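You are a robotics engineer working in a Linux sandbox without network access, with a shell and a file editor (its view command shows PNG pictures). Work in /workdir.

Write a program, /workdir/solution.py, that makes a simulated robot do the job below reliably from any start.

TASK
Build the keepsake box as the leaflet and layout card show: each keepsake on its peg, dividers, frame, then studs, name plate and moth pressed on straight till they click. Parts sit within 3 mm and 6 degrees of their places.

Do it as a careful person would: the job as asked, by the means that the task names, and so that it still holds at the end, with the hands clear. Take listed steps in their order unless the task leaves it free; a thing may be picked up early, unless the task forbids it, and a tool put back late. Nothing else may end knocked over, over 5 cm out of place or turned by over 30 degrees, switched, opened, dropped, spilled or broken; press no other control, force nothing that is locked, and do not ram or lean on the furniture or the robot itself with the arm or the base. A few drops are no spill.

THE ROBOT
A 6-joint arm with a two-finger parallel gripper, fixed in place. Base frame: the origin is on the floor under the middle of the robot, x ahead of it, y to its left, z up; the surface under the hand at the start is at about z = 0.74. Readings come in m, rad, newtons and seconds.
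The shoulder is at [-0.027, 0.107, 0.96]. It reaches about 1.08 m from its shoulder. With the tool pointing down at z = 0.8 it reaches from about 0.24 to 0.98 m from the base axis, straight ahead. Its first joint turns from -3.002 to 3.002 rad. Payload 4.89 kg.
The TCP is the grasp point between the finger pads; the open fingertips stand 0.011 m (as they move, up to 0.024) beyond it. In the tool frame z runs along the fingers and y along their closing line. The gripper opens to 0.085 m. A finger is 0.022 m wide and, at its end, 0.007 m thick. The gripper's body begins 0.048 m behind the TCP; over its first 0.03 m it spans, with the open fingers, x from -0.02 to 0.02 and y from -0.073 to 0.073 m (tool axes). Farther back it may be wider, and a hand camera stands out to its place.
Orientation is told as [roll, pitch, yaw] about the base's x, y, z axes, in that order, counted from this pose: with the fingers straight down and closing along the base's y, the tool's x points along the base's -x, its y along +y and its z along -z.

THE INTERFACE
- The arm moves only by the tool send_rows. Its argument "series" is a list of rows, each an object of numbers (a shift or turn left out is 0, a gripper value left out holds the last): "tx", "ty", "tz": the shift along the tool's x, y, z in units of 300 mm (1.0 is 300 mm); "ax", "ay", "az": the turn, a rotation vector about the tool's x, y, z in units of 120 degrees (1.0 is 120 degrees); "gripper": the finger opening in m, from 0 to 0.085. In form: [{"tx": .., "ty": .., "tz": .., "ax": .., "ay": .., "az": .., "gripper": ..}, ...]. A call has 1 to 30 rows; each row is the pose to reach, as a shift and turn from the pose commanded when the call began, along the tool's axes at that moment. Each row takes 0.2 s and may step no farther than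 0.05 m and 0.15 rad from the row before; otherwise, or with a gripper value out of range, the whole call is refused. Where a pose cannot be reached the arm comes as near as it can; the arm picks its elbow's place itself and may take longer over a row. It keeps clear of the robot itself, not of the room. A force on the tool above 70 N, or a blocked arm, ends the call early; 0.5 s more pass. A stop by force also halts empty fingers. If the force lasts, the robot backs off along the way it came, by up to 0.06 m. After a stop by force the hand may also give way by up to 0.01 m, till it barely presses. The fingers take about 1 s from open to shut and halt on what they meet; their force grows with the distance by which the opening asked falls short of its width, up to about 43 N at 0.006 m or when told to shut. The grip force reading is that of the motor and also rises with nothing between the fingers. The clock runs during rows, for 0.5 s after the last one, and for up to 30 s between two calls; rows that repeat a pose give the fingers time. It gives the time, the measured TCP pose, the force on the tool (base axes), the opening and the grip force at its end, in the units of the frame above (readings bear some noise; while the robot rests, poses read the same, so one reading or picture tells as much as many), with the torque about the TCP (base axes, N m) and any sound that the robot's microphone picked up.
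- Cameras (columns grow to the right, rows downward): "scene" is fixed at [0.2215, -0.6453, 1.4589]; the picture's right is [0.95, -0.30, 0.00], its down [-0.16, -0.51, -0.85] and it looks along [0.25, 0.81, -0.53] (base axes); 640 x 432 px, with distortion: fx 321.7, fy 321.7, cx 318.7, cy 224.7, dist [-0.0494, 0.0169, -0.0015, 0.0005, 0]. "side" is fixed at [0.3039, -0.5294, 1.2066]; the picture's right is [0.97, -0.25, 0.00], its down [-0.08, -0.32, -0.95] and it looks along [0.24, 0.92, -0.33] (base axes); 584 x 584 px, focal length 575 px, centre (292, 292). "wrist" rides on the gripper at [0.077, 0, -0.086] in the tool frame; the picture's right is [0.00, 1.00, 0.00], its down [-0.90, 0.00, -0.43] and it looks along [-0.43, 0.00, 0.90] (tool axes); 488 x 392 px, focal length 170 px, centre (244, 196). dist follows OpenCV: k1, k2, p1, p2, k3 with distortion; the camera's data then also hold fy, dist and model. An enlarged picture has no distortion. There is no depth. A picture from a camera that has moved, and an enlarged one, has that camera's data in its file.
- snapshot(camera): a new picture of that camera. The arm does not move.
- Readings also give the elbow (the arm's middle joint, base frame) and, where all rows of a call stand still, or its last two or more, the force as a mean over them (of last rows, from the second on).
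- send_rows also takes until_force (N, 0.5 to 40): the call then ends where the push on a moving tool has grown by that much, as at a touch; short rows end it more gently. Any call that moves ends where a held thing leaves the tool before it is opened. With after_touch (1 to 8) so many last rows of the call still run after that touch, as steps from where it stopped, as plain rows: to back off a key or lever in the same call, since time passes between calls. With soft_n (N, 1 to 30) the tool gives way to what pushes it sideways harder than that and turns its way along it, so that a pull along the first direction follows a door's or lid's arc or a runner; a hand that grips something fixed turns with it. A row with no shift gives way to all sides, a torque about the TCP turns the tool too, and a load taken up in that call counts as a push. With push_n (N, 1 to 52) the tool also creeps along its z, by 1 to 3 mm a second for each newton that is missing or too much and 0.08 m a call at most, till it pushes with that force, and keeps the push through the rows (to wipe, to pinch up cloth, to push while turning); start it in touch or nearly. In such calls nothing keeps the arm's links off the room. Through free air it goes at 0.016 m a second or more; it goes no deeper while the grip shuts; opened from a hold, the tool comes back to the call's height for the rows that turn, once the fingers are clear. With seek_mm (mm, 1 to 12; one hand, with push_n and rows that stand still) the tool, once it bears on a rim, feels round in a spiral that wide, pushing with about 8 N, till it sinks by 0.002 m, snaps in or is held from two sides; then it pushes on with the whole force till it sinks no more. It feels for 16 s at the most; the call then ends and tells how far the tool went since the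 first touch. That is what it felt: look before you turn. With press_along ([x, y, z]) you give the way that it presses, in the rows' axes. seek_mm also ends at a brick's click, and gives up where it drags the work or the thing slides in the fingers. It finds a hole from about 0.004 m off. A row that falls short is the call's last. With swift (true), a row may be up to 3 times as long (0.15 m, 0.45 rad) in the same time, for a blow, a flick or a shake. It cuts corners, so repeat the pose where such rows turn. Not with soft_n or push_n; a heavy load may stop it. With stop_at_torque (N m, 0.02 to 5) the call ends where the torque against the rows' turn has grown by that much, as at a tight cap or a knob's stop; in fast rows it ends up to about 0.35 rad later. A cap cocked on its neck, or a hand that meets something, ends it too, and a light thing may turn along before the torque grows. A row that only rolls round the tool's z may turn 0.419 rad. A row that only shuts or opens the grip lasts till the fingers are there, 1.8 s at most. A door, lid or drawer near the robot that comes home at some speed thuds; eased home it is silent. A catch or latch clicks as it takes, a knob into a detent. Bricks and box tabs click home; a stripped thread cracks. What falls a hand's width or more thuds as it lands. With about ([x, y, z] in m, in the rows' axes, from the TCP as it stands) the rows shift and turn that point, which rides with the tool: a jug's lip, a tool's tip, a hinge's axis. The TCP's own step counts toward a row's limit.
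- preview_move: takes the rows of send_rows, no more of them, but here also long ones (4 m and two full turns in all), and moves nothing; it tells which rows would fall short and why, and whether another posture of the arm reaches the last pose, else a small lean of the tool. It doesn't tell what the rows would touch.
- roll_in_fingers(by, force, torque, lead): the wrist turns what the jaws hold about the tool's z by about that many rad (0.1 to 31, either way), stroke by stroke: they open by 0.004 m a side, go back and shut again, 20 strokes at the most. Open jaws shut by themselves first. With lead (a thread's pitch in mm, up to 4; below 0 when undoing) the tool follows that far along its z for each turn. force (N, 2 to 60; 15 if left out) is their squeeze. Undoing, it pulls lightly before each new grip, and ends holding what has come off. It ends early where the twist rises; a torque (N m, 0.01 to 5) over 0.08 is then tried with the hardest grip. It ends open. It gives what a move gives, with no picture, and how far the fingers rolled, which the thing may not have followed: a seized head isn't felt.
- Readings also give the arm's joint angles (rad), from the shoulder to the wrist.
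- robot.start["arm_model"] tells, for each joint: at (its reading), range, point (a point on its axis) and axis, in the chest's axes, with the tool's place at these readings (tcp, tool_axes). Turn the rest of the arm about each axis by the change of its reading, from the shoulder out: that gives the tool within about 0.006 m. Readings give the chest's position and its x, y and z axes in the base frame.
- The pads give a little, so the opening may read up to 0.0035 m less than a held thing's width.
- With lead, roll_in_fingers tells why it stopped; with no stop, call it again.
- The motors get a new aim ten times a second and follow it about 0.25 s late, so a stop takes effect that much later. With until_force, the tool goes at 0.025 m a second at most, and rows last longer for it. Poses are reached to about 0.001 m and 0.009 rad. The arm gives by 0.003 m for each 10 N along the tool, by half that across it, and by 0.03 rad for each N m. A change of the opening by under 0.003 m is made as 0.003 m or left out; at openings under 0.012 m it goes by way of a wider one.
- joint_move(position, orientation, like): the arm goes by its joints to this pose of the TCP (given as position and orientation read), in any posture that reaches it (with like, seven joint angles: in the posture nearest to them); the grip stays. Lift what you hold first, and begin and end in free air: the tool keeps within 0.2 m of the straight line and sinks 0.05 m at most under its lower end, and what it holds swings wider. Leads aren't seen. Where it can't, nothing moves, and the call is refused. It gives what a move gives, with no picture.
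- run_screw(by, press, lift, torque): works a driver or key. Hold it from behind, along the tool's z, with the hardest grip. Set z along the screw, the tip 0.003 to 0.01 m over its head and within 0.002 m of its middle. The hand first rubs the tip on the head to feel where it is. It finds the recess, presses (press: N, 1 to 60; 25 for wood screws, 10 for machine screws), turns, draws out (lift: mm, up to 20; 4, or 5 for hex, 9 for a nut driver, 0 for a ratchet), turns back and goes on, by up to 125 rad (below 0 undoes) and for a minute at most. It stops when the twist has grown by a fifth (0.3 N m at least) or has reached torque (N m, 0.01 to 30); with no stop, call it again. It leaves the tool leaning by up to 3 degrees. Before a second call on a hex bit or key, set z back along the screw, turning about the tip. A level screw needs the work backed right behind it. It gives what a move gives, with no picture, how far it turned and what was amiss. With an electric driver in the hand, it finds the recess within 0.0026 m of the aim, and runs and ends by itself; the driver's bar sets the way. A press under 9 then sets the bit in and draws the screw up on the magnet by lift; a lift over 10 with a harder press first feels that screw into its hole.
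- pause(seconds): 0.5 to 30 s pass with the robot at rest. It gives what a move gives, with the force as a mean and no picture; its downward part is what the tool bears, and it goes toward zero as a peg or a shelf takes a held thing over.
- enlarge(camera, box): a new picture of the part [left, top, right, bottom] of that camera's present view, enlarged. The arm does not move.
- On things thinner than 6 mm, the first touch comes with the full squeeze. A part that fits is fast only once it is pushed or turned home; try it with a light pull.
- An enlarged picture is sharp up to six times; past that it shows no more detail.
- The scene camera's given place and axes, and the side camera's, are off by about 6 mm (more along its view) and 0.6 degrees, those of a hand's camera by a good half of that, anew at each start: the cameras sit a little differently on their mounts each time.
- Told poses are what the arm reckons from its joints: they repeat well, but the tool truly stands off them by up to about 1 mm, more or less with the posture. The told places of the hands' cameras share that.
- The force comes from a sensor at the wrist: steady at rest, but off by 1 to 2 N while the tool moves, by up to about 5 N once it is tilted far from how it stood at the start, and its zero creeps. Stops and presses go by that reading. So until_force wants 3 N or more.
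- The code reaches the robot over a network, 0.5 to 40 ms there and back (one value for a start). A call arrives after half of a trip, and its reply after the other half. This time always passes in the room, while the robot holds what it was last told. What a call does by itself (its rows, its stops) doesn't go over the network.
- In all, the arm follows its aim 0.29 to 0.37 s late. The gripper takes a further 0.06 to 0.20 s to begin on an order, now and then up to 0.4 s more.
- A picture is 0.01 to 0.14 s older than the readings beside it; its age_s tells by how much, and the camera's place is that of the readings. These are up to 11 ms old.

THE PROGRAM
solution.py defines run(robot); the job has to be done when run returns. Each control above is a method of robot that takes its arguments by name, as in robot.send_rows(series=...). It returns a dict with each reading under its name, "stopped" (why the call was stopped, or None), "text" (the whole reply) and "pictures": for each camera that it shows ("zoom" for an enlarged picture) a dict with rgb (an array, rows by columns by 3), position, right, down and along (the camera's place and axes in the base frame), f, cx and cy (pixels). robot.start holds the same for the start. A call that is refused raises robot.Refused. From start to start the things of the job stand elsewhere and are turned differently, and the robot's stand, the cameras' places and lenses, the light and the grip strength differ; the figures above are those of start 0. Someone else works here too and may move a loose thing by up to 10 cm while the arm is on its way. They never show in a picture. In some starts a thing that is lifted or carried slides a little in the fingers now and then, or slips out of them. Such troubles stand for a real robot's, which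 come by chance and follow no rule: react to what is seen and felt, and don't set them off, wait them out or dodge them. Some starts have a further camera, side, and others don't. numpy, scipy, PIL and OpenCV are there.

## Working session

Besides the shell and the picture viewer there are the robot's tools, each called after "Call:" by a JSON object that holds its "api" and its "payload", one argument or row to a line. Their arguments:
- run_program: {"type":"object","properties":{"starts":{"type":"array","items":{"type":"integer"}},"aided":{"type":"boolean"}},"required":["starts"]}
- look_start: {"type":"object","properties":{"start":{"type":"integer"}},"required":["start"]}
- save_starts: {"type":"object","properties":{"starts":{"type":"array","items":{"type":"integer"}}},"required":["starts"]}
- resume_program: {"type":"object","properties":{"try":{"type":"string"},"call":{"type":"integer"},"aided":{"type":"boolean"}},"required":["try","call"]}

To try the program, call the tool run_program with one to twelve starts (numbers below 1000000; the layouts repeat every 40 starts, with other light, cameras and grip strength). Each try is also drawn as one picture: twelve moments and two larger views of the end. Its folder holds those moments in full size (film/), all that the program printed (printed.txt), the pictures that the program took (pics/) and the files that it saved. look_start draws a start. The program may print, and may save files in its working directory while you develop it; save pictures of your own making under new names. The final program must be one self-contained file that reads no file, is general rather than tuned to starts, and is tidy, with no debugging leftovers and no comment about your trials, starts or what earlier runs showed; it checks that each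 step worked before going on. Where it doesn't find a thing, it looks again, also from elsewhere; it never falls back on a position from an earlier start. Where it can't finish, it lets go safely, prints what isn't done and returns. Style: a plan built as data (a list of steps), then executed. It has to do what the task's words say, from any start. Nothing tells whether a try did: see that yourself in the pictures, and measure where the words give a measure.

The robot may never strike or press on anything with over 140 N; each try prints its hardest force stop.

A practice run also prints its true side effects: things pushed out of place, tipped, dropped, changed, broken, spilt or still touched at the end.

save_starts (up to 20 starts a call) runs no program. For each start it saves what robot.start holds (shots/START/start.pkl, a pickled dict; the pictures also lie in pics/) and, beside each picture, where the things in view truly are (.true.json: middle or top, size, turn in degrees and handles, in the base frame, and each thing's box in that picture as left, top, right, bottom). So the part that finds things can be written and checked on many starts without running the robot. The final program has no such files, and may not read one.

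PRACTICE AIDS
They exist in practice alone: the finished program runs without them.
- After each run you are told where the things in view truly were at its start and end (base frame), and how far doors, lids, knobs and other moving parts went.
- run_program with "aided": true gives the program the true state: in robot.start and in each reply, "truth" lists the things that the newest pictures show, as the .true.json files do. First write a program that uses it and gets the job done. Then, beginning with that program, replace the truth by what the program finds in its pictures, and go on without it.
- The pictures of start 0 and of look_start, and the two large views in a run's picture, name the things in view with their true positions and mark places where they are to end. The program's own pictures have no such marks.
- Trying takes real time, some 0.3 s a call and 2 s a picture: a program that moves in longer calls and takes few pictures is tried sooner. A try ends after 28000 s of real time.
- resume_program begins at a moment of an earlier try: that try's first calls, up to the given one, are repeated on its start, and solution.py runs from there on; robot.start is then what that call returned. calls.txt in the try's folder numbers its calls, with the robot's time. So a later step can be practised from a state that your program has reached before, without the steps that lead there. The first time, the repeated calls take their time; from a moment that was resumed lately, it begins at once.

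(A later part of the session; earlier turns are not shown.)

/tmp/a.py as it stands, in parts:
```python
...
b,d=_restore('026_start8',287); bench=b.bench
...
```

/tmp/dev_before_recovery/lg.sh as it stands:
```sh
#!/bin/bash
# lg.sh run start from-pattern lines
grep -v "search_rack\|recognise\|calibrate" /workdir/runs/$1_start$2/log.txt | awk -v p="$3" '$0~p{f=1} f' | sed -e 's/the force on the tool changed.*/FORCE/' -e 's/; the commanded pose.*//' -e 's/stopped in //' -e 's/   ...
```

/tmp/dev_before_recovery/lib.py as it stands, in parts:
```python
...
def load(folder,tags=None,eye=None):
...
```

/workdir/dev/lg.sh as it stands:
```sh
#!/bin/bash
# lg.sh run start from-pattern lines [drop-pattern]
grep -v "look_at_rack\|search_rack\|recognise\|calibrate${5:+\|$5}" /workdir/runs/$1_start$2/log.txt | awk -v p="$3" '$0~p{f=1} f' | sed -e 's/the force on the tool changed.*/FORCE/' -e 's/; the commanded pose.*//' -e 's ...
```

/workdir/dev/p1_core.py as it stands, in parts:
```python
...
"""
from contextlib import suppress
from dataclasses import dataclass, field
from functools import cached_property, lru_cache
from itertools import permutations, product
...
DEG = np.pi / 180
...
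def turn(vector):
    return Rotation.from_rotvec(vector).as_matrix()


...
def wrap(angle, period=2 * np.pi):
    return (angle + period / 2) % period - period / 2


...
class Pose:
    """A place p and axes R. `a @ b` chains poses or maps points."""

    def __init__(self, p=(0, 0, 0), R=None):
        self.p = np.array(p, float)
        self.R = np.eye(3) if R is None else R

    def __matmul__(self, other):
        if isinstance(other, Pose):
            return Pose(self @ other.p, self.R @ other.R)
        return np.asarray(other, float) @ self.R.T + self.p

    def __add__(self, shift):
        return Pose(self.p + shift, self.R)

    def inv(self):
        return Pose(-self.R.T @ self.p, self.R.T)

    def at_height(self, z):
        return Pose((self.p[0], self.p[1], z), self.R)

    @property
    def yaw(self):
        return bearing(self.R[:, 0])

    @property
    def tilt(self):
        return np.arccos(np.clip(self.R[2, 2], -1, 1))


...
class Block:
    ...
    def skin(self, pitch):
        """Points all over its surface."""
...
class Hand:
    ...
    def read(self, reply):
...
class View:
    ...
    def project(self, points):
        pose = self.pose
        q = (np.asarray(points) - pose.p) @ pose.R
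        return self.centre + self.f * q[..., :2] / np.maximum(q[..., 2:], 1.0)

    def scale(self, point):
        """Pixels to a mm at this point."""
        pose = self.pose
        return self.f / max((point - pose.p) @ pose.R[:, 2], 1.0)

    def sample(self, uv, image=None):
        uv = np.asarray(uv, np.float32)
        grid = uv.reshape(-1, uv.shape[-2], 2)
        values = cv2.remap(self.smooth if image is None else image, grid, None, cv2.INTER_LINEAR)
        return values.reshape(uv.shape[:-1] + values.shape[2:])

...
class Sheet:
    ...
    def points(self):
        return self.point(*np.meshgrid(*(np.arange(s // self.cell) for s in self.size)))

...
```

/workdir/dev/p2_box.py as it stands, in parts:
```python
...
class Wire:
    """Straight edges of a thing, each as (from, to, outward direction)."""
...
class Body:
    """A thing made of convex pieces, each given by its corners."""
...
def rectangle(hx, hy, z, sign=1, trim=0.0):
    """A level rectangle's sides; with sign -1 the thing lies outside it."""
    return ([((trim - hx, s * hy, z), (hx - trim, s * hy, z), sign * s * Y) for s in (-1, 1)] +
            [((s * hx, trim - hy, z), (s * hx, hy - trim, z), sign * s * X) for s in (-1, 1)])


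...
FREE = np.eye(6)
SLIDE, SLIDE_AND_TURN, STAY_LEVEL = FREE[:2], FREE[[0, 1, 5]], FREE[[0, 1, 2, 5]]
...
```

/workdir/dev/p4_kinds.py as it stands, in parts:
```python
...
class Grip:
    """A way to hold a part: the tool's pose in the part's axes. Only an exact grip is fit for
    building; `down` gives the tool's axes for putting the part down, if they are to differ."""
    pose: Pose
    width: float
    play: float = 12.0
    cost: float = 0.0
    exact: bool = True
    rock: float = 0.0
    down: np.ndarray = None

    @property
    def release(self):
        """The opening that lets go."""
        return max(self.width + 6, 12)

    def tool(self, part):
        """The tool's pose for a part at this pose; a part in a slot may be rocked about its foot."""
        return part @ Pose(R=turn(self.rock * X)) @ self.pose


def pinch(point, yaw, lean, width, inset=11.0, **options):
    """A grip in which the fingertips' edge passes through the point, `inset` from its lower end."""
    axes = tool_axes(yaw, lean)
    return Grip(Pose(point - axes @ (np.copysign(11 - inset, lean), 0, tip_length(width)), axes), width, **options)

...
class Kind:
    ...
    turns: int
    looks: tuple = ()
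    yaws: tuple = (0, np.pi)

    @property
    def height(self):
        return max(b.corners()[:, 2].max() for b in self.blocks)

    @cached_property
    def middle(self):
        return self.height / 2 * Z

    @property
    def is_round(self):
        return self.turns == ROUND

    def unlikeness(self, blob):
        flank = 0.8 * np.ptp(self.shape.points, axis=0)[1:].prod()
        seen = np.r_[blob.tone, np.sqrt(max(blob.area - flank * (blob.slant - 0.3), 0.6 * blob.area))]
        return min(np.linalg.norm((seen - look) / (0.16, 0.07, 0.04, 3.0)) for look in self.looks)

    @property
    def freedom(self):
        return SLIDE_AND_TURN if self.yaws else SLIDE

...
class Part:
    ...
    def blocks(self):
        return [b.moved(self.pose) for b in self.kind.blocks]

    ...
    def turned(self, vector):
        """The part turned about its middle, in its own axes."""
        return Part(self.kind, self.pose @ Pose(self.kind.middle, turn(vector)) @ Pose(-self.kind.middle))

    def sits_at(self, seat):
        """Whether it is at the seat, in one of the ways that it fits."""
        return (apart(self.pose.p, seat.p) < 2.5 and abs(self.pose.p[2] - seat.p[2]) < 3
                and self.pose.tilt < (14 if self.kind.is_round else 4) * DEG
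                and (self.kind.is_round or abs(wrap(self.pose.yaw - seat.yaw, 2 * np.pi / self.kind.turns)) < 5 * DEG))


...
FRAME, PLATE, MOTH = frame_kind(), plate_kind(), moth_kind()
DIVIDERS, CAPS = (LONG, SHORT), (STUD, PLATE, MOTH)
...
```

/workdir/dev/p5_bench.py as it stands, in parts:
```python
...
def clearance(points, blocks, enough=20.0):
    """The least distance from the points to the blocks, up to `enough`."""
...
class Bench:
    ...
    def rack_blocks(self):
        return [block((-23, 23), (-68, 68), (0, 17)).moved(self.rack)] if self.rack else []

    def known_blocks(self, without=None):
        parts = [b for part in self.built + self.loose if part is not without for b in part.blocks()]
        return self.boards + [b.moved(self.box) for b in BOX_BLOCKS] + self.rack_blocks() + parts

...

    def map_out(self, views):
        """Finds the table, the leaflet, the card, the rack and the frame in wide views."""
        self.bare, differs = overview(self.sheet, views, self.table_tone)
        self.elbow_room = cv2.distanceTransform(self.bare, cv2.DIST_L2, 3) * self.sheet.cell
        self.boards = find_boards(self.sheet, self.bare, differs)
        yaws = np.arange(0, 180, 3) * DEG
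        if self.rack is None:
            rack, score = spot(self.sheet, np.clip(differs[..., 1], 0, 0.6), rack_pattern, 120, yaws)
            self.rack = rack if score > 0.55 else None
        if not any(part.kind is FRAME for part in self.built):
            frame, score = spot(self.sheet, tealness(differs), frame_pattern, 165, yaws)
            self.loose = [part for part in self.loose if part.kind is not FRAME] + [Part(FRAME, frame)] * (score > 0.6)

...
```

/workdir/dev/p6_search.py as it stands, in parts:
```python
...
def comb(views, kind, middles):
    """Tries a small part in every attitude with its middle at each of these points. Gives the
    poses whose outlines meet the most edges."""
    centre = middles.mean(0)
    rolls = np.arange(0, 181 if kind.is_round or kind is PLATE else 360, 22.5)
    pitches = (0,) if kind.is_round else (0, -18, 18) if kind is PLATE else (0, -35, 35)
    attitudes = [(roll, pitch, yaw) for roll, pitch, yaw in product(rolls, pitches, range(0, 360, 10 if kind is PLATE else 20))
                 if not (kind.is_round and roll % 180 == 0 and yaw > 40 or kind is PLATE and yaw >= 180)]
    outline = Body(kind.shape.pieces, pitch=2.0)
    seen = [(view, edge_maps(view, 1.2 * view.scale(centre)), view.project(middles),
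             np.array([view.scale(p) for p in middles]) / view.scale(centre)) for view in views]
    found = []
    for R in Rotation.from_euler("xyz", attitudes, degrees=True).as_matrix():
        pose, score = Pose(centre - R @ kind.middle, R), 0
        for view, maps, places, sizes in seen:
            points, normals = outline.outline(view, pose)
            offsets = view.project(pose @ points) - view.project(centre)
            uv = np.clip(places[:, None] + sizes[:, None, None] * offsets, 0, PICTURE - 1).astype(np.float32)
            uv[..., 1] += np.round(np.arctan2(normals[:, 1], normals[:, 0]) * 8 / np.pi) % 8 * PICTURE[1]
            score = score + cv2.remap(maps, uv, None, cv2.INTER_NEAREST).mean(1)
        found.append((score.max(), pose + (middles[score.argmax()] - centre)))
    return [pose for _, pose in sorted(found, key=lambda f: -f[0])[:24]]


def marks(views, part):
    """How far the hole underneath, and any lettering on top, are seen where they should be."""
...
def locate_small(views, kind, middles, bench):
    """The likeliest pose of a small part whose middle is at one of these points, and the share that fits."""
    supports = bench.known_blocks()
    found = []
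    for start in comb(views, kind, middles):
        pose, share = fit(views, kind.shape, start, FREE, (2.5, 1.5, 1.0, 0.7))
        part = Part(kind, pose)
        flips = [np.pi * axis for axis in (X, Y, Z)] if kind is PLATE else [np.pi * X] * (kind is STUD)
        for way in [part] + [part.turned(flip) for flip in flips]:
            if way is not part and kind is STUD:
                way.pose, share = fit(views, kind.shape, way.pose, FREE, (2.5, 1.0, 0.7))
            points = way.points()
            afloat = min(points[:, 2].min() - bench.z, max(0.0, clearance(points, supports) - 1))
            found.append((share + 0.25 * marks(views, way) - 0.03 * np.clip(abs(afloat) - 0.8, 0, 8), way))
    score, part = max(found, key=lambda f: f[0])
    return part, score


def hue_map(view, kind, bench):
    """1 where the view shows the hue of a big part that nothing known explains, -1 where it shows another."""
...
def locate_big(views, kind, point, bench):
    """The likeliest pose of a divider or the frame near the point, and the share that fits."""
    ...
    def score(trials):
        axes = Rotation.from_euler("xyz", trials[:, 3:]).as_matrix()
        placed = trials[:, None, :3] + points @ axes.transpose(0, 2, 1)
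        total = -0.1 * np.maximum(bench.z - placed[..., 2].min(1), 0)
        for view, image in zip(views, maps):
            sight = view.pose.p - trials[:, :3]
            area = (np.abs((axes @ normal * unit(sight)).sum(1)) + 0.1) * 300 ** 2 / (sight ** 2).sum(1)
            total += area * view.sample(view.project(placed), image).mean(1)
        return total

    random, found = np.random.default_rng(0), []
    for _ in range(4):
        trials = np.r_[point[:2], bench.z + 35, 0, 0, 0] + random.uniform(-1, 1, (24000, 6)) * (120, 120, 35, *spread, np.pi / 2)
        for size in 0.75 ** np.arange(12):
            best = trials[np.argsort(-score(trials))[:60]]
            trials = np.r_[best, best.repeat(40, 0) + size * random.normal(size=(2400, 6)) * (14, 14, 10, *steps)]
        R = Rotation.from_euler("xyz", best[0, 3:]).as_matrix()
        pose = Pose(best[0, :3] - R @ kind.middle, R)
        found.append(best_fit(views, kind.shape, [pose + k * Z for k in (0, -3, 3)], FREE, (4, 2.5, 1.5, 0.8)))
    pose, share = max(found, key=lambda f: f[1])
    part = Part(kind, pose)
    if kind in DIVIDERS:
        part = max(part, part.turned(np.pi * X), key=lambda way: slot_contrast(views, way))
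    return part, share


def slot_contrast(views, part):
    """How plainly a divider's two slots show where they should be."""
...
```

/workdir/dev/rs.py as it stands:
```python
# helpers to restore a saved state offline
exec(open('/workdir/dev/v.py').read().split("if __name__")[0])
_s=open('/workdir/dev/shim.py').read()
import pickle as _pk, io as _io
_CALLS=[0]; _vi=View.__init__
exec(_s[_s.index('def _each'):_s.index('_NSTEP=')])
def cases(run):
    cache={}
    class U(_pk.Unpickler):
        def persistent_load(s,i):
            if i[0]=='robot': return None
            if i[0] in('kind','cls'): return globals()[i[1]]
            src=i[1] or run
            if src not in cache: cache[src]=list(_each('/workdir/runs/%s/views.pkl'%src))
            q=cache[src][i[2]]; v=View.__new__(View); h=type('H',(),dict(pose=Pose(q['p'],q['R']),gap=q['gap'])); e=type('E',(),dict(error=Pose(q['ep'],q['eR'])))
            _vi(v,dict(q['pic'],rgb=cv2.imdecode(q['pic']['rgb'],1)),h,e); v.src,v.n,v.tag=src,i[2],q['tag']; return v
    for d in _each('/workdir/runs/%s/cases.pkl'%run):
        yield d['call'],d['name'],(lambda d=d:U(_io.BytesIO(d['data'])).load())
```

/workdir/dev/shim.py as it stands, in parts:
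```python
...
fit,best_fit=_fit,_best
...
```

View /workdir/pics/m.png

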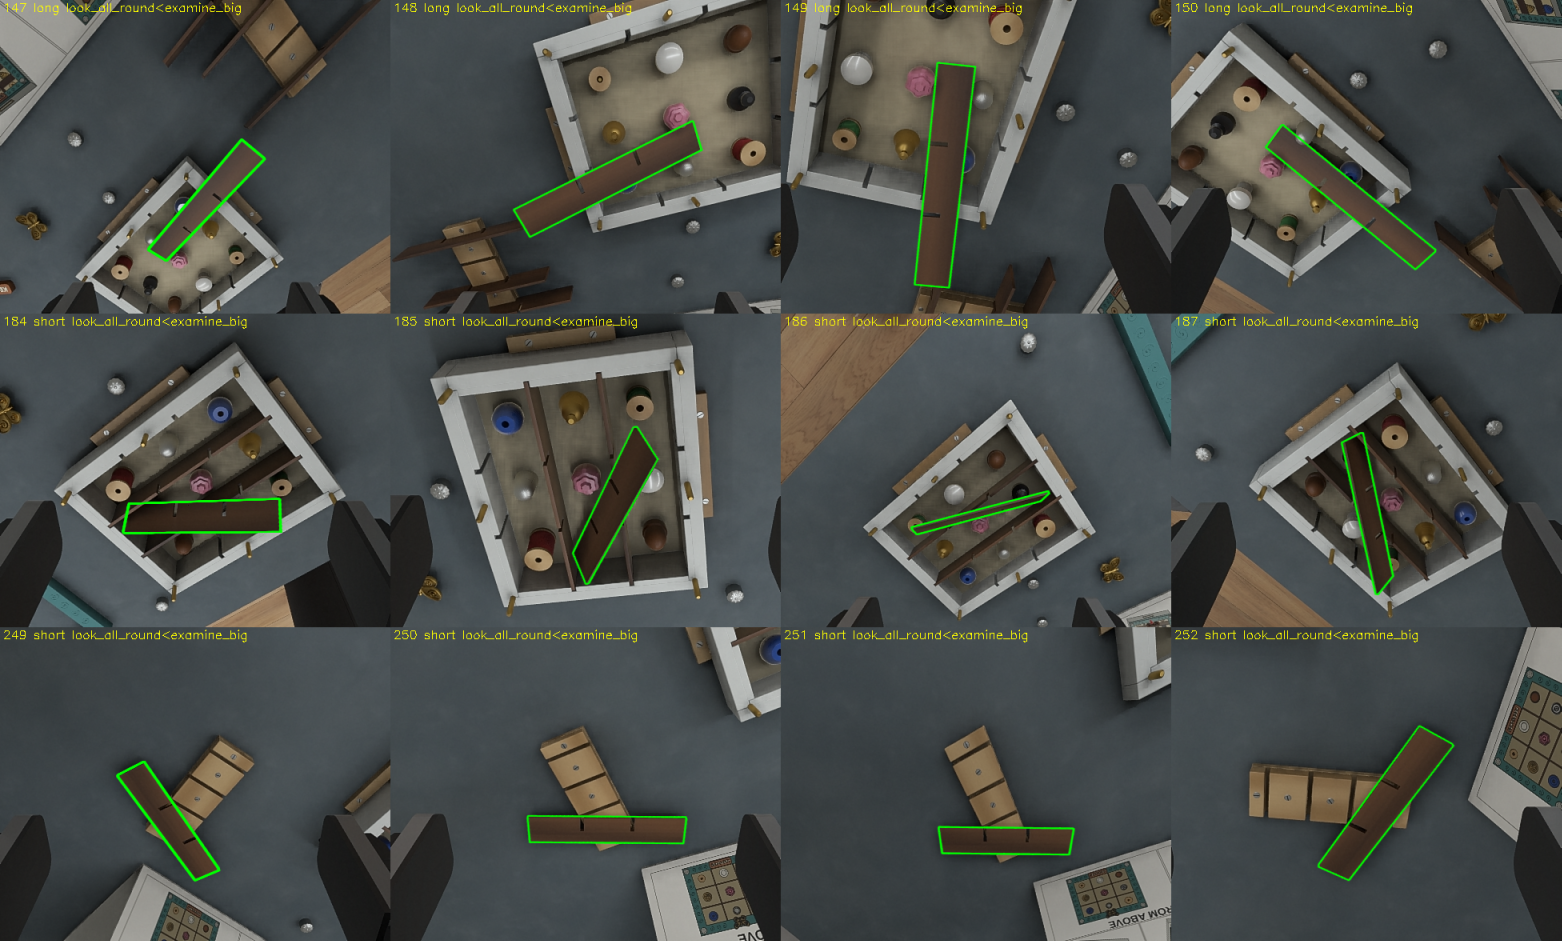

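```bash
cd /workdir; cat > /tmp/e1.py <<'E'
exec(open('/workdir/dev/rs.py').read())
import time
C={3:(370,440,514,537,786,860,869,878,893,951),6:(360,395,403,431,455,476,515,590,653),10:(381,395,470,585,605,852,942,1021,1049),11:(381,402,627,667,741,901,1003,1175,1369,1601)}
out=[]
for s,calls in C.items():
    for c,n,l in cases('031_start%d'%s):
        if c in calls:
            views,kind,where,bench=l()
            part,share=locate_big(views,kind,where,bench)
            sh=Body(kind.shape.pieces) if kind is not FRAME else kind.shape
            pose,s2=fit(views,sh,part.pose,FREE,(2.5,1.5,0.8))
            p2=Part(kind,pose)
            f=lambda p:'%s t%.0f y%.0f pit%.0f'%(np.round(bench.box.inv()@p.middle,1),p.pose.tilt/DEG,wrap(p.pose.yaw-bench.box.yaw)/DEG,np.arcsin(p.pose.R[2,0])/DEG)
            print(s,c,kind.name[:5],len(views),'v%d'%views[0].n,f(part),'%.2f'%share,'|',f(p2),'%.2f'%s2)
E
python3 /tmp/e1.py
```

```text
3 370 long  4 v147 [76.  38.7 35.2] t90 y8 pit15 0.36 | [76.5 38.6 34.7] t89 y9 pit15 0.55
3 440 long  4 v165 [260.8 -14.9  15.8] t0 y-0 pit-0 0.55 | [260.6 -15.1  15.4] t0 y-0 pit-0 0.67
3 514 short 4 v184 [-15.4 -17.6  44. ] t32 y-27 pit13 0.20 | [-15.3 -17.3  44.4] t33 y-27 pit12 0.63
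3 537 short 4 v192 [262.6 137.3  19.8] t0 y0 pit-0 0.50 | [262.5 137.2  19.9] t0 y0 pit-0 0.67
3 786 short 4 v249 [264.6 162.   14.8] t90 y-25 pit-0 0.51 | [264.5 162.3  14.6] t91 y-25 pit-0 0.66
3 860 short 3 v284 [ -9.8 -14.3  37.6] t42 y-23 pit14 0.33 | [ -9.5 -14.4  37.2] t42 y-23 pit14 0.63
3 869 short 4 v287 [ -9.4 -14.5  37.5] t42 y-23 pit14 0.21 | [ -9.5 -14.2  37.7] t42 y-23 pit14 0.65
3 878 short 4 v291 [-387.1 -192.9  134.9] t94 y-0 pit-3 0.41 | [-388.8 -192.8  135.6] t92 y-0 pit-3 0.61
3 893 short 4 v297 [-363.7 -278.1  132.8] t82 y1 pit-23 0.00 | [-362.5 -277.6  132.5] t82 y1 pit-23 0.28
3 951 short 4 v328 [-390.1 -190.8  150.6] t104 y-1 pit-9 0.46 | [-391.1 -191.   150.1] t104 y-1 pit-9 0.68
6 360 long  4 v129 [ 26.9 -27.   39.7] t91 y41 pit-0 0.28 | [ 27.5 -26.7  39.6] t90 y41 pit0 0.69
6 395 long  1 v153 [ 28.  -26.8  38.4] t88 y41 pit-2 0.34 | [ 27.7 -27.   38.9] t89 y41 pit-1 0.89
6 403 long  4 v154 [ 27.9 -26.4  39.8] t92 y41 pit-0 0.36 | [ 27.8 -26.6  39.5] t90 y41 pit0 0.78
6 431 long  4 v160 [226.1 -71.7   0.9] t90 y109 pit0 0.57 | [226.  -71.5   0.8] t90 y109 pit-0 0.82
6 455 long  4 v166 [271.7  10.7   1.3] t87 y-27 pit-0 0.63 | [271.3  10.6   1.1] t91 y-27 pit0 0.77
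6 476 long  4 v172 [266.2   0.7   1.8] t91 y-27 pit-0 0.71 | [266.1   0.6   2.9] t97 y-27 pit0 0.76
6 515 long  4 v178 [260.  -15.5  15.4] t0 y15 pit0 0.69 | [260.1 -15.6  14.9] t0 y15 pit-0 0.81
6 590 short 4 v197 [ 26.9 -47.1  39.6] t87 y11 pit-0 0.53 | [ 27.1 -47.1  39.2] t89 y11 pit0 0.71
6 653 frame 4 v209 [-305.5   26.6   11. ] t4 y16 pit0 0.65 | [-305.5   26.6   11. ] t4 y16 pit0 0.66
10 381 long  4 v140 [77.7 38.  39.1] t94 y-7 pit5 0.41 | [78.  37.7 38.5] t95 y-7 pit5 0.73
10 395 long  4 v146 [77.5 38.  38.6] t89 y-7 pit5 0.34 | [78.  37.8 38.1] t91 y-7 pit5 0.68
10 470 long  4 v162 [265.6 171.5  21.2] t0 y-1 pit0 0.60 | [265.6 171.3  21.3] t0 y-1 pit0 0.73
10 585 long  4 v200 [219.3 -17.    2.7] t86 y-50 pit-0 0.61 | [219.4 -17.4   2.8] t84 y-50 pit-0 0.77
10 605 long  4 v206 [228.8  -8.7   2. ] t93 y130 pit0 0.60 | [228.4  -8.7   2. ] t89 y130 pit0 0.72
10 852 short 4 v282 [-14.8 -12.7  18.8] t44 y-36 pit-1 0.11 | [-15.8 -12.6  18.5] t40 y-36 pit-0 0.71
10 942 short 4 v302 [341.7 205.2  11.2] t85 y15 pit-6 0.57 | [341.5 205.2  11.7] t84 y15 pit-6 0.65
10 1021 short 4 v319 [341.5 204.1  10.7] t85 y15 pit-6 0.50 | [341.2 204.   11.5] t84 y15 pit-6 0.64
10 1049 frame 4 v328 [-2.  19.5 60. ] t6 y115 pit-2 0.47 | [-2.  19.5 59.9] t6 y115 pit-2 0.46
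11 381 long  4 v138 [136.7 117.7   2.4] t95 y-2 pit-0 0.55 | [137.3 117.5   1.6] t90 y-2 pit-0 0.69
11 402 long  4 v144 [135.7 107.3   1.4] t92 y-9 pit-0 0.53 | [135.5 107.3   1. ] t90 y-9 pit-0 0.61
11 627 long  4 v210 [133.1  95.8   1.3] t94 y-34 pit-0 0.56 | [132.8  95.6   1. ] t89 y-34 pit-0 0.62
11 667 short 4 v220 [117.  107.    2.2] t95 y-37 pit-0 0.56 | [117.  107.    1.4] t90 y-37 pit-0 0.63
11 741 short 4 v244 [131.6 111.9   1.7] t85 y-36 pit-0 0.50 | [130.3 112.1   1.9] t99 y-36 pit-0 0.65
11 901 short 4 v292 [129.7 126.4   1.7] t94 y-30 pit-0 0.51 | [129.2 126.5   1. ] t89 y-30 pit-0 0.56
11 1003 short 4 v314 [158.8  96.4   1.3] t92 y-29 pit-0 0.62 | [158.6  96.3   2. ] t92 y-29 pit-0 0.58
11 1175 short 4 v347 [466.7   3.2  15.6] t180 y60 pit-0 0.56 | [466.4   3.1  15.3] t180 y60 pit-0 0.72
11 1369 short 4 v396 [465.3  -1.1  16.1] t179 y59 pit0 0.56 | [465.1  -1.3  15.8] t180 y59 pit-0 0.72
11 1601 frame 4 v448 [-10.9  33.5  57. ] t7 y145 pit2 0.49 | [-10.9  33.5  57. ] t7 y145 pit2 0.45
```

```bash
cd /workdir; python3 - <<'E'
import json,glob
for f in glob.glob('shots/3/pics/*.true.json'):
    for t in json.load(open(f))['things']:
        if 'rack' in t['name'] or 'divider' in t['name']: print({k:v for k,v in t.items() if k!='box'})
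    break
E
bash dev/lg.sh 031 6 '^\[414' 40 'fit v'
```

```text
{'name': 'long divider', 'centre': [0.876, 0.293, 0.76], 'size': [0.199, 0.003, 0.031], 'yaw': -45.0, 'tilt': 0, 'foot_top_z': [0.745, 0.776]}
{'name': 'short divider', 'centre': [0.851, 0.269, 0.76], 'size': [0.159, 0.003, 0.031], 'yaw': -45.0, 'tilt': 0, 'foot_top_z': [0.745, 0.776]}
{'name': 'long divider', 'centre': [0.926, 0.343, 0.76], 'size': [0.199, 0.003, 0.031], 'yaw': -45.0, 'tilt': 0, 'foot_top_z': [0.745, 0.776]}
{'name': 'short divider', 'centre': [0.901, 0.318, 0.76], 'size': [0.159, 0.003, 0.031], 'yaw': -45.0, 'tilt': 0, 'foot_top_z': [0.745, 0.776]}awk: warning: escape sequence `\[' treated as plain `['
awk: cmd. line:1: (FILENAME=- FNR=1) fatal: invalid regexp: unbalanced [: /^[414/
```

```bash
cd /workdir; cat > /tmp/e2.py <<'E'
exec(open('/workdir/dev/rs.py').read())
for c,n,l in cases('031_start3'):
    if c in (786,820):
        views,kind,where,bench=l()
        for z0 in (11,14,17):
            w=Wire(rectangle(22,66,0,trim=2),key=(1,0.3,-0.5),pitch=2)
            pose,s=fit(views,w,bench.rack+z0*Z,STAY_LEVEL,(3,2,1,0.7))
            print(c,z0,bench.box.inv()@pose.p,wrap(pose.yaw-bench.box.yaw)/DEG,s, bench.box.inv()@bench.rack.p)
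E
python3 /tmp/e2.py; grep -n "^\[4[1-4][0-9]|" runs/031_start6/log.txt | grep -v "fit v" | cut -c1-170 | head -30
```

```text
786 11 [261.54 119.01  13.43] 0.1574914193934545 0.5491071428571429 [262.71 124.76   0.  ]
786 14 [261.53 127.11  13.37] 0.1331749899415103 0.4479166666666667 [262.71 124.76   0.  ]
786 17 [261.53 127.17  13.38] 0.1488289296941864 0.4419642857142857 [262.71 124.76   0.  ]
820 11 [261.5  124.68  13.98] 0.093403526755263 0.3943452380952381 [262.71 124.76   0.  ]
820 14 [261.47 127.22  13.99] 0.08324779419105285 0.4107142857142857 [262.71 124.76   0.  ]
820 17 [261.48 127.2   13.97] 0.09197337081210163 0.40029761904761907 [262.71 124.76   0.  ]
325:[412|551]    rows 3 {'until_force': 5} z 800.3 gap 44.9 F [-0.3  0.1 -0.1]  
326:[414|554]   held gap 30.8 [ 0.   15.5  20.93] nominal [ 0.   15.5  20.93]
327:[414|554]    stand_up
328:[422|573]    rows 17 {} z 918.4 gap 0.0 F [ 0.4 -0.5  0.7] row 9: the held thing left the t heard: thud
329:[422|573] !! TROUBLE in travel a move was stopped: the part slipped out
330:[422|573]    free_hand
335:[431|588]    locate_big v160-163 [226.05 -71.71   0.87] tilt 90 yaw 109 score 0.57 cpu 2
336:[431|588]    look_round
337:[433|595]   found [226.05 -71.71   0.87] tilt 90 yaw 109
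338:[433|595]   grip cost 0.0 [  0.   -20.93  15.5 ] w 31.0 lean 0 rock 0 play 14 seat False RESCUE then 0 -> tilt 90
340:[439|604]    rows 9 {'until_force': 5} z 761.7 gap 45.2 F [-0.1  0.1 -0.4]  
341:[440|606]    rows 1 {} z 763.4 gap 30.8 F [ 0.  -0.3  3.3]  
342:[441|607]   held gap 30.8 [  0.   -15.5   20.93] nominal [  0.   -15.5   20.93]
343:[441|607]    stand_up
344:[445|616]    rows 15 {} z 1070.1 gap 0.0 F [-3.9 -1.4  0.6] row 9: the held thing left the t heard: thud
345:[445|616] !! TROUBLE in stand_up a move was stopped: the part slipped out
346:[445|616]    free_hand
```

```bash
cd /workdir; python3 dev/v.py 4 0.8 031:10:282,283,284,285,302,303,304,305 031:11:138,139,220,221
```

```text
(no output)
```

View /workdir/pics/m.png

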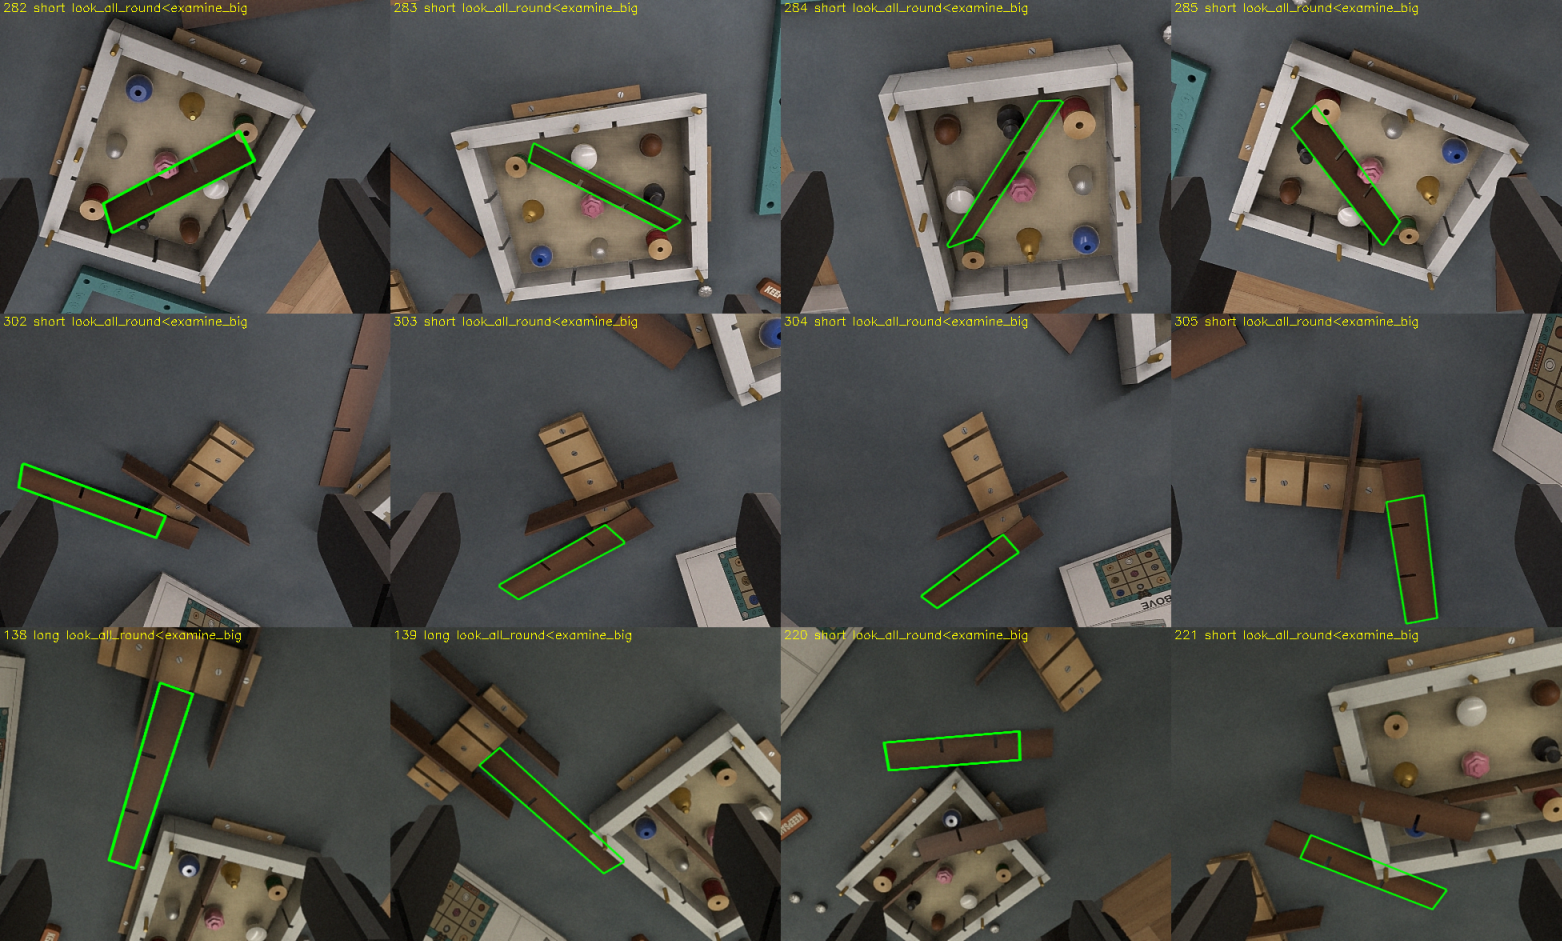

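```bash
cd /workdir; grep -n "^\[4[56][0-9]|" runs/031_start6/log.txt | grep -v "look_at_rack" | cut -c1-170 | sed -n 5,22p; echo; grep "^\[\(3[89][0-9]\|4[0-3][0-9]\)|" runs/031_start11/log.txt | grep -v "look_at_rack" | cut -c1-170 | head -24; echo; grep "^\[\(5[5-7][0-9]\)|" runs/031_start10/log.txt | grep -v "look_at_rack" | cut -c1-170 | head -14
```

```text
351:[455|637]    locate_big v166-169 [271.67  10.72   1.3 ] tilt 87 yaw -27 score 0.63 cpu 2
352:[455|637]    look_round
353:[457|643]   found [271.67  10.72   1.3 ] tilt 87 yaw -27
354:[457|643]   grip cost 0.0 [ 0.   20.93 15.5 ] w 31.0 lean 3 rock 0 play 14 seat False RESCUE then 0 -> tilt 90
355:[459|646]    fit v171 measure<pick LONG share 0.70 d(tool) [ 0.33 -0.41  0.02] dyaw -0.02 up 86.7
356:[463|653]    rows 9 {'until_force': 5} z 762.9 gap 45.2 F [-0.4 -0.2  0.9]  
357:[464|655]    rows 1 {} z 766.2 gap 0.0 F [1.4 0.3 6. ]  
358:[465|657] !! TROUBLE in pick what the fingers closed on is 0 mm wide
359:[465|657]    free_hand

[381|511]    fit v138 locate_big<examine_big LONG share 0.55 d(tool) [-0.71 -0.45 -2.3 ] dyaw 0.23 up 95.3
[381|511]    fit v138 locate_big<examine_big LONG share 0.55 d(tool) [-0.01 -0.23 -1.85] dyaw 0.20 up 95.3
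[381|511]    fit v138 locate_big<examine_big LONG share 0.55 d(tool) [ 0.21  0.   -2.56] dyaw 0.28 up 95.3
[381|511]    fit v138 locate_big<examine_big LONG share 0.55 d(tool) [-0.54 -0.38 -2.48] dyaw 0.30 up 95.4
[381|511]    locate_big v138-141 [136.71 117.67   2.36] tilt 95 yaw -2 score 0.55 cpu 2
[381|511]    look_round
[383|517]   found [136.71 117.67   2.36] tilt 95 yaw -2
[383|517]   grip cost 0.0 [  0.   -20.93  15.5 ] w 31.0 lean 5 rock 0 play 14 seat False RESCUE then 0 -> tilt 90
[385|521]    fit v143 measure<pick LONG share 0.55 d(tool) [-0.27 -0.29  0.03] dyaw -0.02 up 95.3
[389|528]    rows 9 {'until_force': 5} z 764.5 gap 45.1 F [-0.8 -0.5  1.1]  
[390|529]    rows 1 {} z 767.1 gap 0.0 F [2.2 1.3 5.9]  
[391|531] !! TROUBLE in pick what the fingers closed on is 0 mm wide
[391|531]    free_hand
[402|552]    fit v144 locate_big<examine_big LONG share 0.53 d(tool) [-0.18  0.13  1.11] dyaw 0.16 up 88.0
[402|552]    fit v144 locate_big<examine_big LONG share 0.53 d(tool) [-0.18  0.02  0.37] dyaw 0.13 up 88.1
[402|552]    fit v144 locate_big<examine_big LONG share 0.53 d(tool) [-0.39  0.03 -0.07] dyaw 0.12 up 92.3
[402|552]    fit v144 locate_big<examine_big LONG share 0.52 d(tool) [-0.2  -0.02  1.11] dyaw 0.08 up 87.9
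[402|552]    locate_big v144-147 [135.69 107.35   1.36] tilt 92 yaw -9 score 0.53 cpu 2
[402|552]    look_round
[405|560]   found [135.69 107.35   1.36] tilt 92 yaw -9
[405|560]   grip cost 1.7 [  5.   -20.93  15.5 ] w 31.0 lean 2 rock 0 play 14 seat False RESCUE then 0 -> tilt 90
[407|565]    fit v149 measure<pick LONG share 0.64 d(tool) [-0.01 -0.1   0.  ] dyaw -0.03 up 92.3
[411|572]    rows 9 {'until_force': 5} z 763.1 gap 44.9 F [-0.4 -0.5 -0.1]  
[412|573]    rows 1 {} z 767.0 gap 0.0 F [ 0.2 -0.5  0.8] row 1: the held thing left the t 

[553|781] survey 9 blobs 2 boards True ['frame', 'short divider', 'short divider']
[555|783]    search_everywhere
[557|786]    fit v197 locate_big<examine_big LONG share 0.56 d(tool) [-3.12 -0.69 25.81] dyaw -1.50 up 89.8
[557|786]    fit v197 locate_big<examine_big LONG share 0.56 d(tool) [-3.41 -1.65 28.55] dyaw -1.74 up 90.7
[557|786]    fit v197 locate_big<examine_big LONG share 0.56 d(tool) [-3.5  -1.6  29.96] dyaw -1.86 up 90.1
[557|786]    fit v197 locate_big<examine_big LONG share 0.56 d(tool) [-4.22 -2.11 33.91] dyaw -1.99 up 90.2
[557|786]    locate_big v197-197 [85.55 42.55 37.22] tilt 90 yaw -0 score 0.56 cpu 1
[557|786]    look_round
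[559|789]   found [85.55 42.55 37.22] tilt 90 yaw -0
[559|789]   grip cost 1.7 [-5.   20.93 15.5 ] w 31.0 lean 4 rock 0 play 14 seat False RESCUE then 0 -> tilt 90
[561|792]    fit v199 measure<pick LONG share 0.41 d(tool) [ 1.22  0.11 -0.09] dyaw -0.23 up 90.2
[565|799]    rows 5 {'until_force': 5} z 797.7 gap 45.2 F [-0.5  0.7 -0.3]  
[567|806]   held gap 34.0 [-5.   15.5  20.93] nominal [-5.   15.5  20.93]
[567|806]    stand_up
```

```bash
cd /workdir; cp -r dev /tmp/dev_before_dividers; python3 - <<'E'
import re
def sub(f,a,b):
    s=open('dev/'+f).read(); assert s.count(a)==1,(f,a,s.count(a)); open('dev/'+f,'w').write(s.replace(a,b))
sub('p5_bench.py','(-68, 68), (0, 17))','(-68, 68), (0, 14))')

# kinds
sub('p4_kinds.py','''    """A way to hold a part: the tool's pose in the part's axes. Only an exact grip is fit for
    building; `down` gives the tool's axes for putting the part down, if they are to differ."""''',
'''    """A way to hold a part: the tool's pose in the part's axes. Only an exact grip is fit for building.
    A grip of a fallen part has `down`, the tool's axes for putting it down; `reach` is how much
    deeper the fingers go to feel for the table."""''')
sub('p4_kinds.py','''    down: np.ndarray = None

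''','''    down: np.ndarray = None
    reach: float = 0.0
    topples: bool = False

''')
sub('p4_kinds.py','''        return part @ Pose(R=turn(self.rock * X)) @ self.pose
''','''        return part @ Pose(R=turn(self.rock * X)) @ self.pose

    def way_up(self, part):
        """The line along which the fingers come down, as its shift for each mm of height."""
        closing = self.tool(part).R[:, 1] * (self.down is not None)
        return (Z - closing[2] * closing) / (1 - closing[2] ** 2)
''')
sub('p4_kinds.py','''    @property
    def is_round(self):''','''    @cached_property
    def plain_shape(self):
        """Its shape for fits in front of any background."""
        shape = copy(self.shape)
        shape.key = None
        return shape

    @property
    def is_round(self):''')
sub('p1_core.py','from contextlib import suppress\n','from contextlib import suppress\nfrom copy import copy\n')
sub('p4_kinds.py','''    def sits_at(self, seat):''','''    @property
    def roll(self):
        """How far it is turned about its length from standing upright."""
        return np.arctan2(self.pose.R[2, 1], self.pose.R[2, 2])

    def sits_at(self, seat):''')

# bench
sub('p5_bench.py','''    def map_out(self, views):''','''    def afloat(self, points):
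        """How far a thing with these points is from resting on the table or on anything known."""
        return abs(min(points[:, 2].min() - self.z, max(0.0, clearance(points, self.known_blocks()) - 1)))

    def map_out(self, views):''')

# search
sub('p6_search.py','''    supports = bench.known_blocks()
    found = []''','''    found = []''')
sub('p6_search.py','''            points = way.points()
            afloat = min(points[:, 2].min() - bench.z, max(0.0, clearance(points, supports) - 1))
            found.append((share + 0.25 * marks(views, way) - 0.03 * np.clip(abs(afloat) - 0.8, 0, 8), way))''',
'''            found.append((share + 0.25 * marks(views, way) - 0.03 * np.clip(bench.afloat(way.points()) - 0.8, 0, 8), way))''')
sub('p6_search.py','''        total = -0.1 * np.maximum(bench.z - placed[..., 2].min(1), 0)
''','''        total = -0.1 * np.maximum(np.abs(placed[..., 2].min(1) - bench.z - 30) - 30, 0)
''')
sub('p6_search.py','''        pose = Pose(best[0, :3] - R @ kind.middle, R)
        found.append(best_fit(views, kind.shape, [pose + k * Z for k in (0, -3, 3)], FREE, (4, 2.5, 1.5, 0.8)))
    pose, share = max(found, key=lambda f: f[1])
    part = Part(kind, pose)
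    if kind in DIVIDERS:
        part = max(part, part.turned(np.pi * X), key=lambda way: slot_contrast(views, way))
    return part, share
''','''        starts = [Pose(best[0, :3] - R @ kind.middle + k * Z, R) for k in (0, -3, 3)]
        pose, share = best_fit(views, kind.shape if kind is FRAME else kind.plain_shape, starts, FREE, (4, 2.5, 1.5, 0.8))
        hues = [view.sample(view.project(pose @ (points + kind.middle)), image).mean() for view, image in zip(views, maps)]
        afloat = bench.afloat(pose @ np.vstack([b.skin(4) for b in kind.blocks]))
        found.append((share + 0.5 * min(0.0, np.median(hues) - 0.3) - 0.03 * max(0.0, afloat - 3), Part(kind, pose)))
    score, part = max(found, key=lambda f: f[0])
    if kind in DIVIDERS:
        part = max(part, part.turned(np.pi * X), key=lambda way: slot_contrast(views, way))
    return part, score
''')
E
cat > /tmp/e1.py <<'E'
exec(open('/workdir/dev/rs.py').read())
import time
C={3:(370,440,514,537,786,860,869,878,893,951),6:(360,395,403,431,455,476,515,590,653),10:(381,395,470,585,605,852,1049),11:(381,402,627,1601)}
out=[]
for s,calls in C.items():
    for c,n,l in cases('031_start%d'%s):
        if c in calls:
            views,kind,where,bench=l()
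            part,share=locate_big(views,kind,where,bench)
            f=lambda p:'%s r%.0f y%.0f pit%.0f'%(np.round(bench.box.inv()@p.middle,1),p.roll/DEG,wrap(p.pose.yaw-bench.box.yaw)/DEG,np.arcsin(p.pose.R[2,0])/DEG)
            half=kind.blocks[0].half[0]
            pts=np.array(list(product(np.linspace(4 - half, half - 4, 16), (0,), (-12, -4, 4, 12))))+kind.middle
            hs=[v.sample(v.project(part.pose@pts),cv2.GaussianBlur(hue_map(v,kind,bench),(0,0),2.5*v.scale(where))).mean() for v in views]
            print(s,c,kind.name[:5],f(part),'%.2f'%share,np.round(hs,1),'afl %.1f'%bench.afloat(part.pose@np.vstack([b.skin(4) for b in kind.blocks])), 'slot %.2f %.2f'%(slot_contrast(views,part),slot_contrast(views,part.turned(np.pi*X))) if kind in DIVIDERS else '')
E
python3 /tmp/e1.py
```

```text
3 370 long  [76.3 38.5 35.3] r93 y9 pit16 0.67 [0.8 0.8 0.8 0.8] afl 0.0 slot 2.05 0.05
3 440 long  [260.6 -15.1  15.4] r-0 y-0 pit-0 0.68 [0.3 0.8 0.4 0.9] afl 0.3 slot 0.78 0.01
3 514 short [-15.2 -17.3  44.4] r31 y-27 pit12 0.63 [0.4 0.5 0.4 0.4] afl 0.0 slot 2.04 0.04
3 537 short [262.4 137.2  19.8] r-0 y0 pit-0 0.68 [0.5 0.6 0.5 0.2] afl 0.0 slot 1.47 0.03
3 786 short [264.5 162.3  14.6] r-91 y-25 pit-0 0.69 [0.6 0.6 0.6 0.6] afl 0.0 slot 3.47 0.07
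3 860 short [ -9.4 -14.4  37.2] r40 y-23 pit14 0.63 [0.6 0.4 0.4] afl 0.0 slot 2.07 0.03
3 869 short [ -9.4 -14.3  37.8] r40 y-23 pit14 0.59 [0.5 0.2 0.1 0.2] afl 0.0 slot 0.76 0.03
3 878 short [-439.2 -202.6   35.3] r-52 y-1 pit-10 0.12 [-0.3  0.5  0.8  0.2] afl 10.8 slot 0.07 0.01
3 893 short [-326.4 -278.6   43. ] r113 y-11 pit-12 -0.18 [-0.2  1.  -0.4  0.6] afl 18.9 slot 0.11 0.10
3 951 short [-437.2 -203.8   25.3] r-51 y-1 pit-9 0.35 [-0.4  0.5  0.8  0.2] afl 1.6 slot 0.07 0.01
6 360 long  [ 27.5 -26.7  39.6] r90 y41 pit0 0.70 [0.6 0.6 0.7 0.7] afl 0.0 slot 2.60 0.09
6 395 long  [ 27.7 -27.   38.8] r89 y41 pit-1 0.90 [0.7] afl 0.0 slot 0.44 0.02
6 403 long  [ 27.3 -26.8  41. ] r96 y41 pit0 0.80 [0.5 0.4 0.2 0.3] afl 0.0 slot 1.87 1.44
6 431 long  [226.  -71.4   0.8] r-90 y109 pit-0 0.76 [0.8 0.9 0.9 0.9] afl 0.8 slot 2.66 0.09
6 455 long  [271.3  10.6   1.2] r91 y-27 pit0 0.78 [0.9 0.9 0.9 0.9] afl 0.9 slot 3.03 0.11
6 476 long  [266.1   0.5   2.9] r97 y-27 pit0 0.77 [0.9 0.9 0.9 0.9] afl 1.2 slot 2.78 0.10
6 515 long  [260.1 -15.6  14.9] r-0 y15 pit-0 0.82 [0.4 0.7 0.5 0.8] afl 0.6 slot 0.78 0.02
6 590 short [ 27.1 -47.1  39.2] r89 y11 pit0 0.71 [0.4 0.2 0.5 0.5] afl 0.0 slot 4.07 0.08
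6 653 frame [-305.5   26.6   11. ] r4 y16 pit0 0.65 [-0.3 -0.3 -0.3 -0.3] afl 1.1 
10 381 long  [78.  37.7 38.5] r95 y-7 pit5 0.75 [0.8 0.7 0.7 0.8] afl 0.0 slot 1.93 0.11
10 395 long  [78.  37.7 38.3] r92 y-7 pit5 0.67 [0.8 0.7 0.7 0.8] afl 0.0 slot 2.75 0.11
10 470 long  [265.6 171.3  21.3] r-0 y-1 pit0 0.75 [0.5 0.5 0.6 0.3] afl 0.0 slot 1.40 0.24
10 585 long  [219.2 -17.2   2.8] r-84 y-50 pit-0 0.78 [0.9 0.9 0.9 0.9] afl 0.3 slot 2.89 0.11
10 605 long  [228.4  -8.7   1.9] r90 y130 pit0 0.73 [0.9 0.9 0.9 0.9] afl 0.2 slot 2.88 0.13
10 852 short [-15.9 -12.6  18.5] r40 y-36 pit-0 0.71 [0.5 0.3 0.4 0.4] afl 0.0 slot 1.53 0.12
10 1049 frame [-2.  19.5 60. ] r6 y115 pit-2 0.46 [-0.3 -0.3 -0.4 -0.3] afl 0.0 
11 381 long  [137.3 117.5   1.6] r-90 y-2 pit-0 0.69 [0.9 0.8 0.9 0.9] afl 0.3 slot 2.37 0.16
11 402 long  [135.5 107.3   1.1] r-90 y-9 pit-0 0.62 [0.9 0.9 0.9 0.9] afl 1.0 slot 2.61 0.19
11 627 long  [132.7  95.7   1. ] r-89 y-34 pit-0 0.62 [0.8 0.8 0.8 0.8] afl 0.9 slot 2.26 0.25
11 1601 frame [-11.   33.5  56.9] r-6 y-35 pit-2 0.49 [-0.4 -0.3 -0.3 -0.3] afl 0.0 
```

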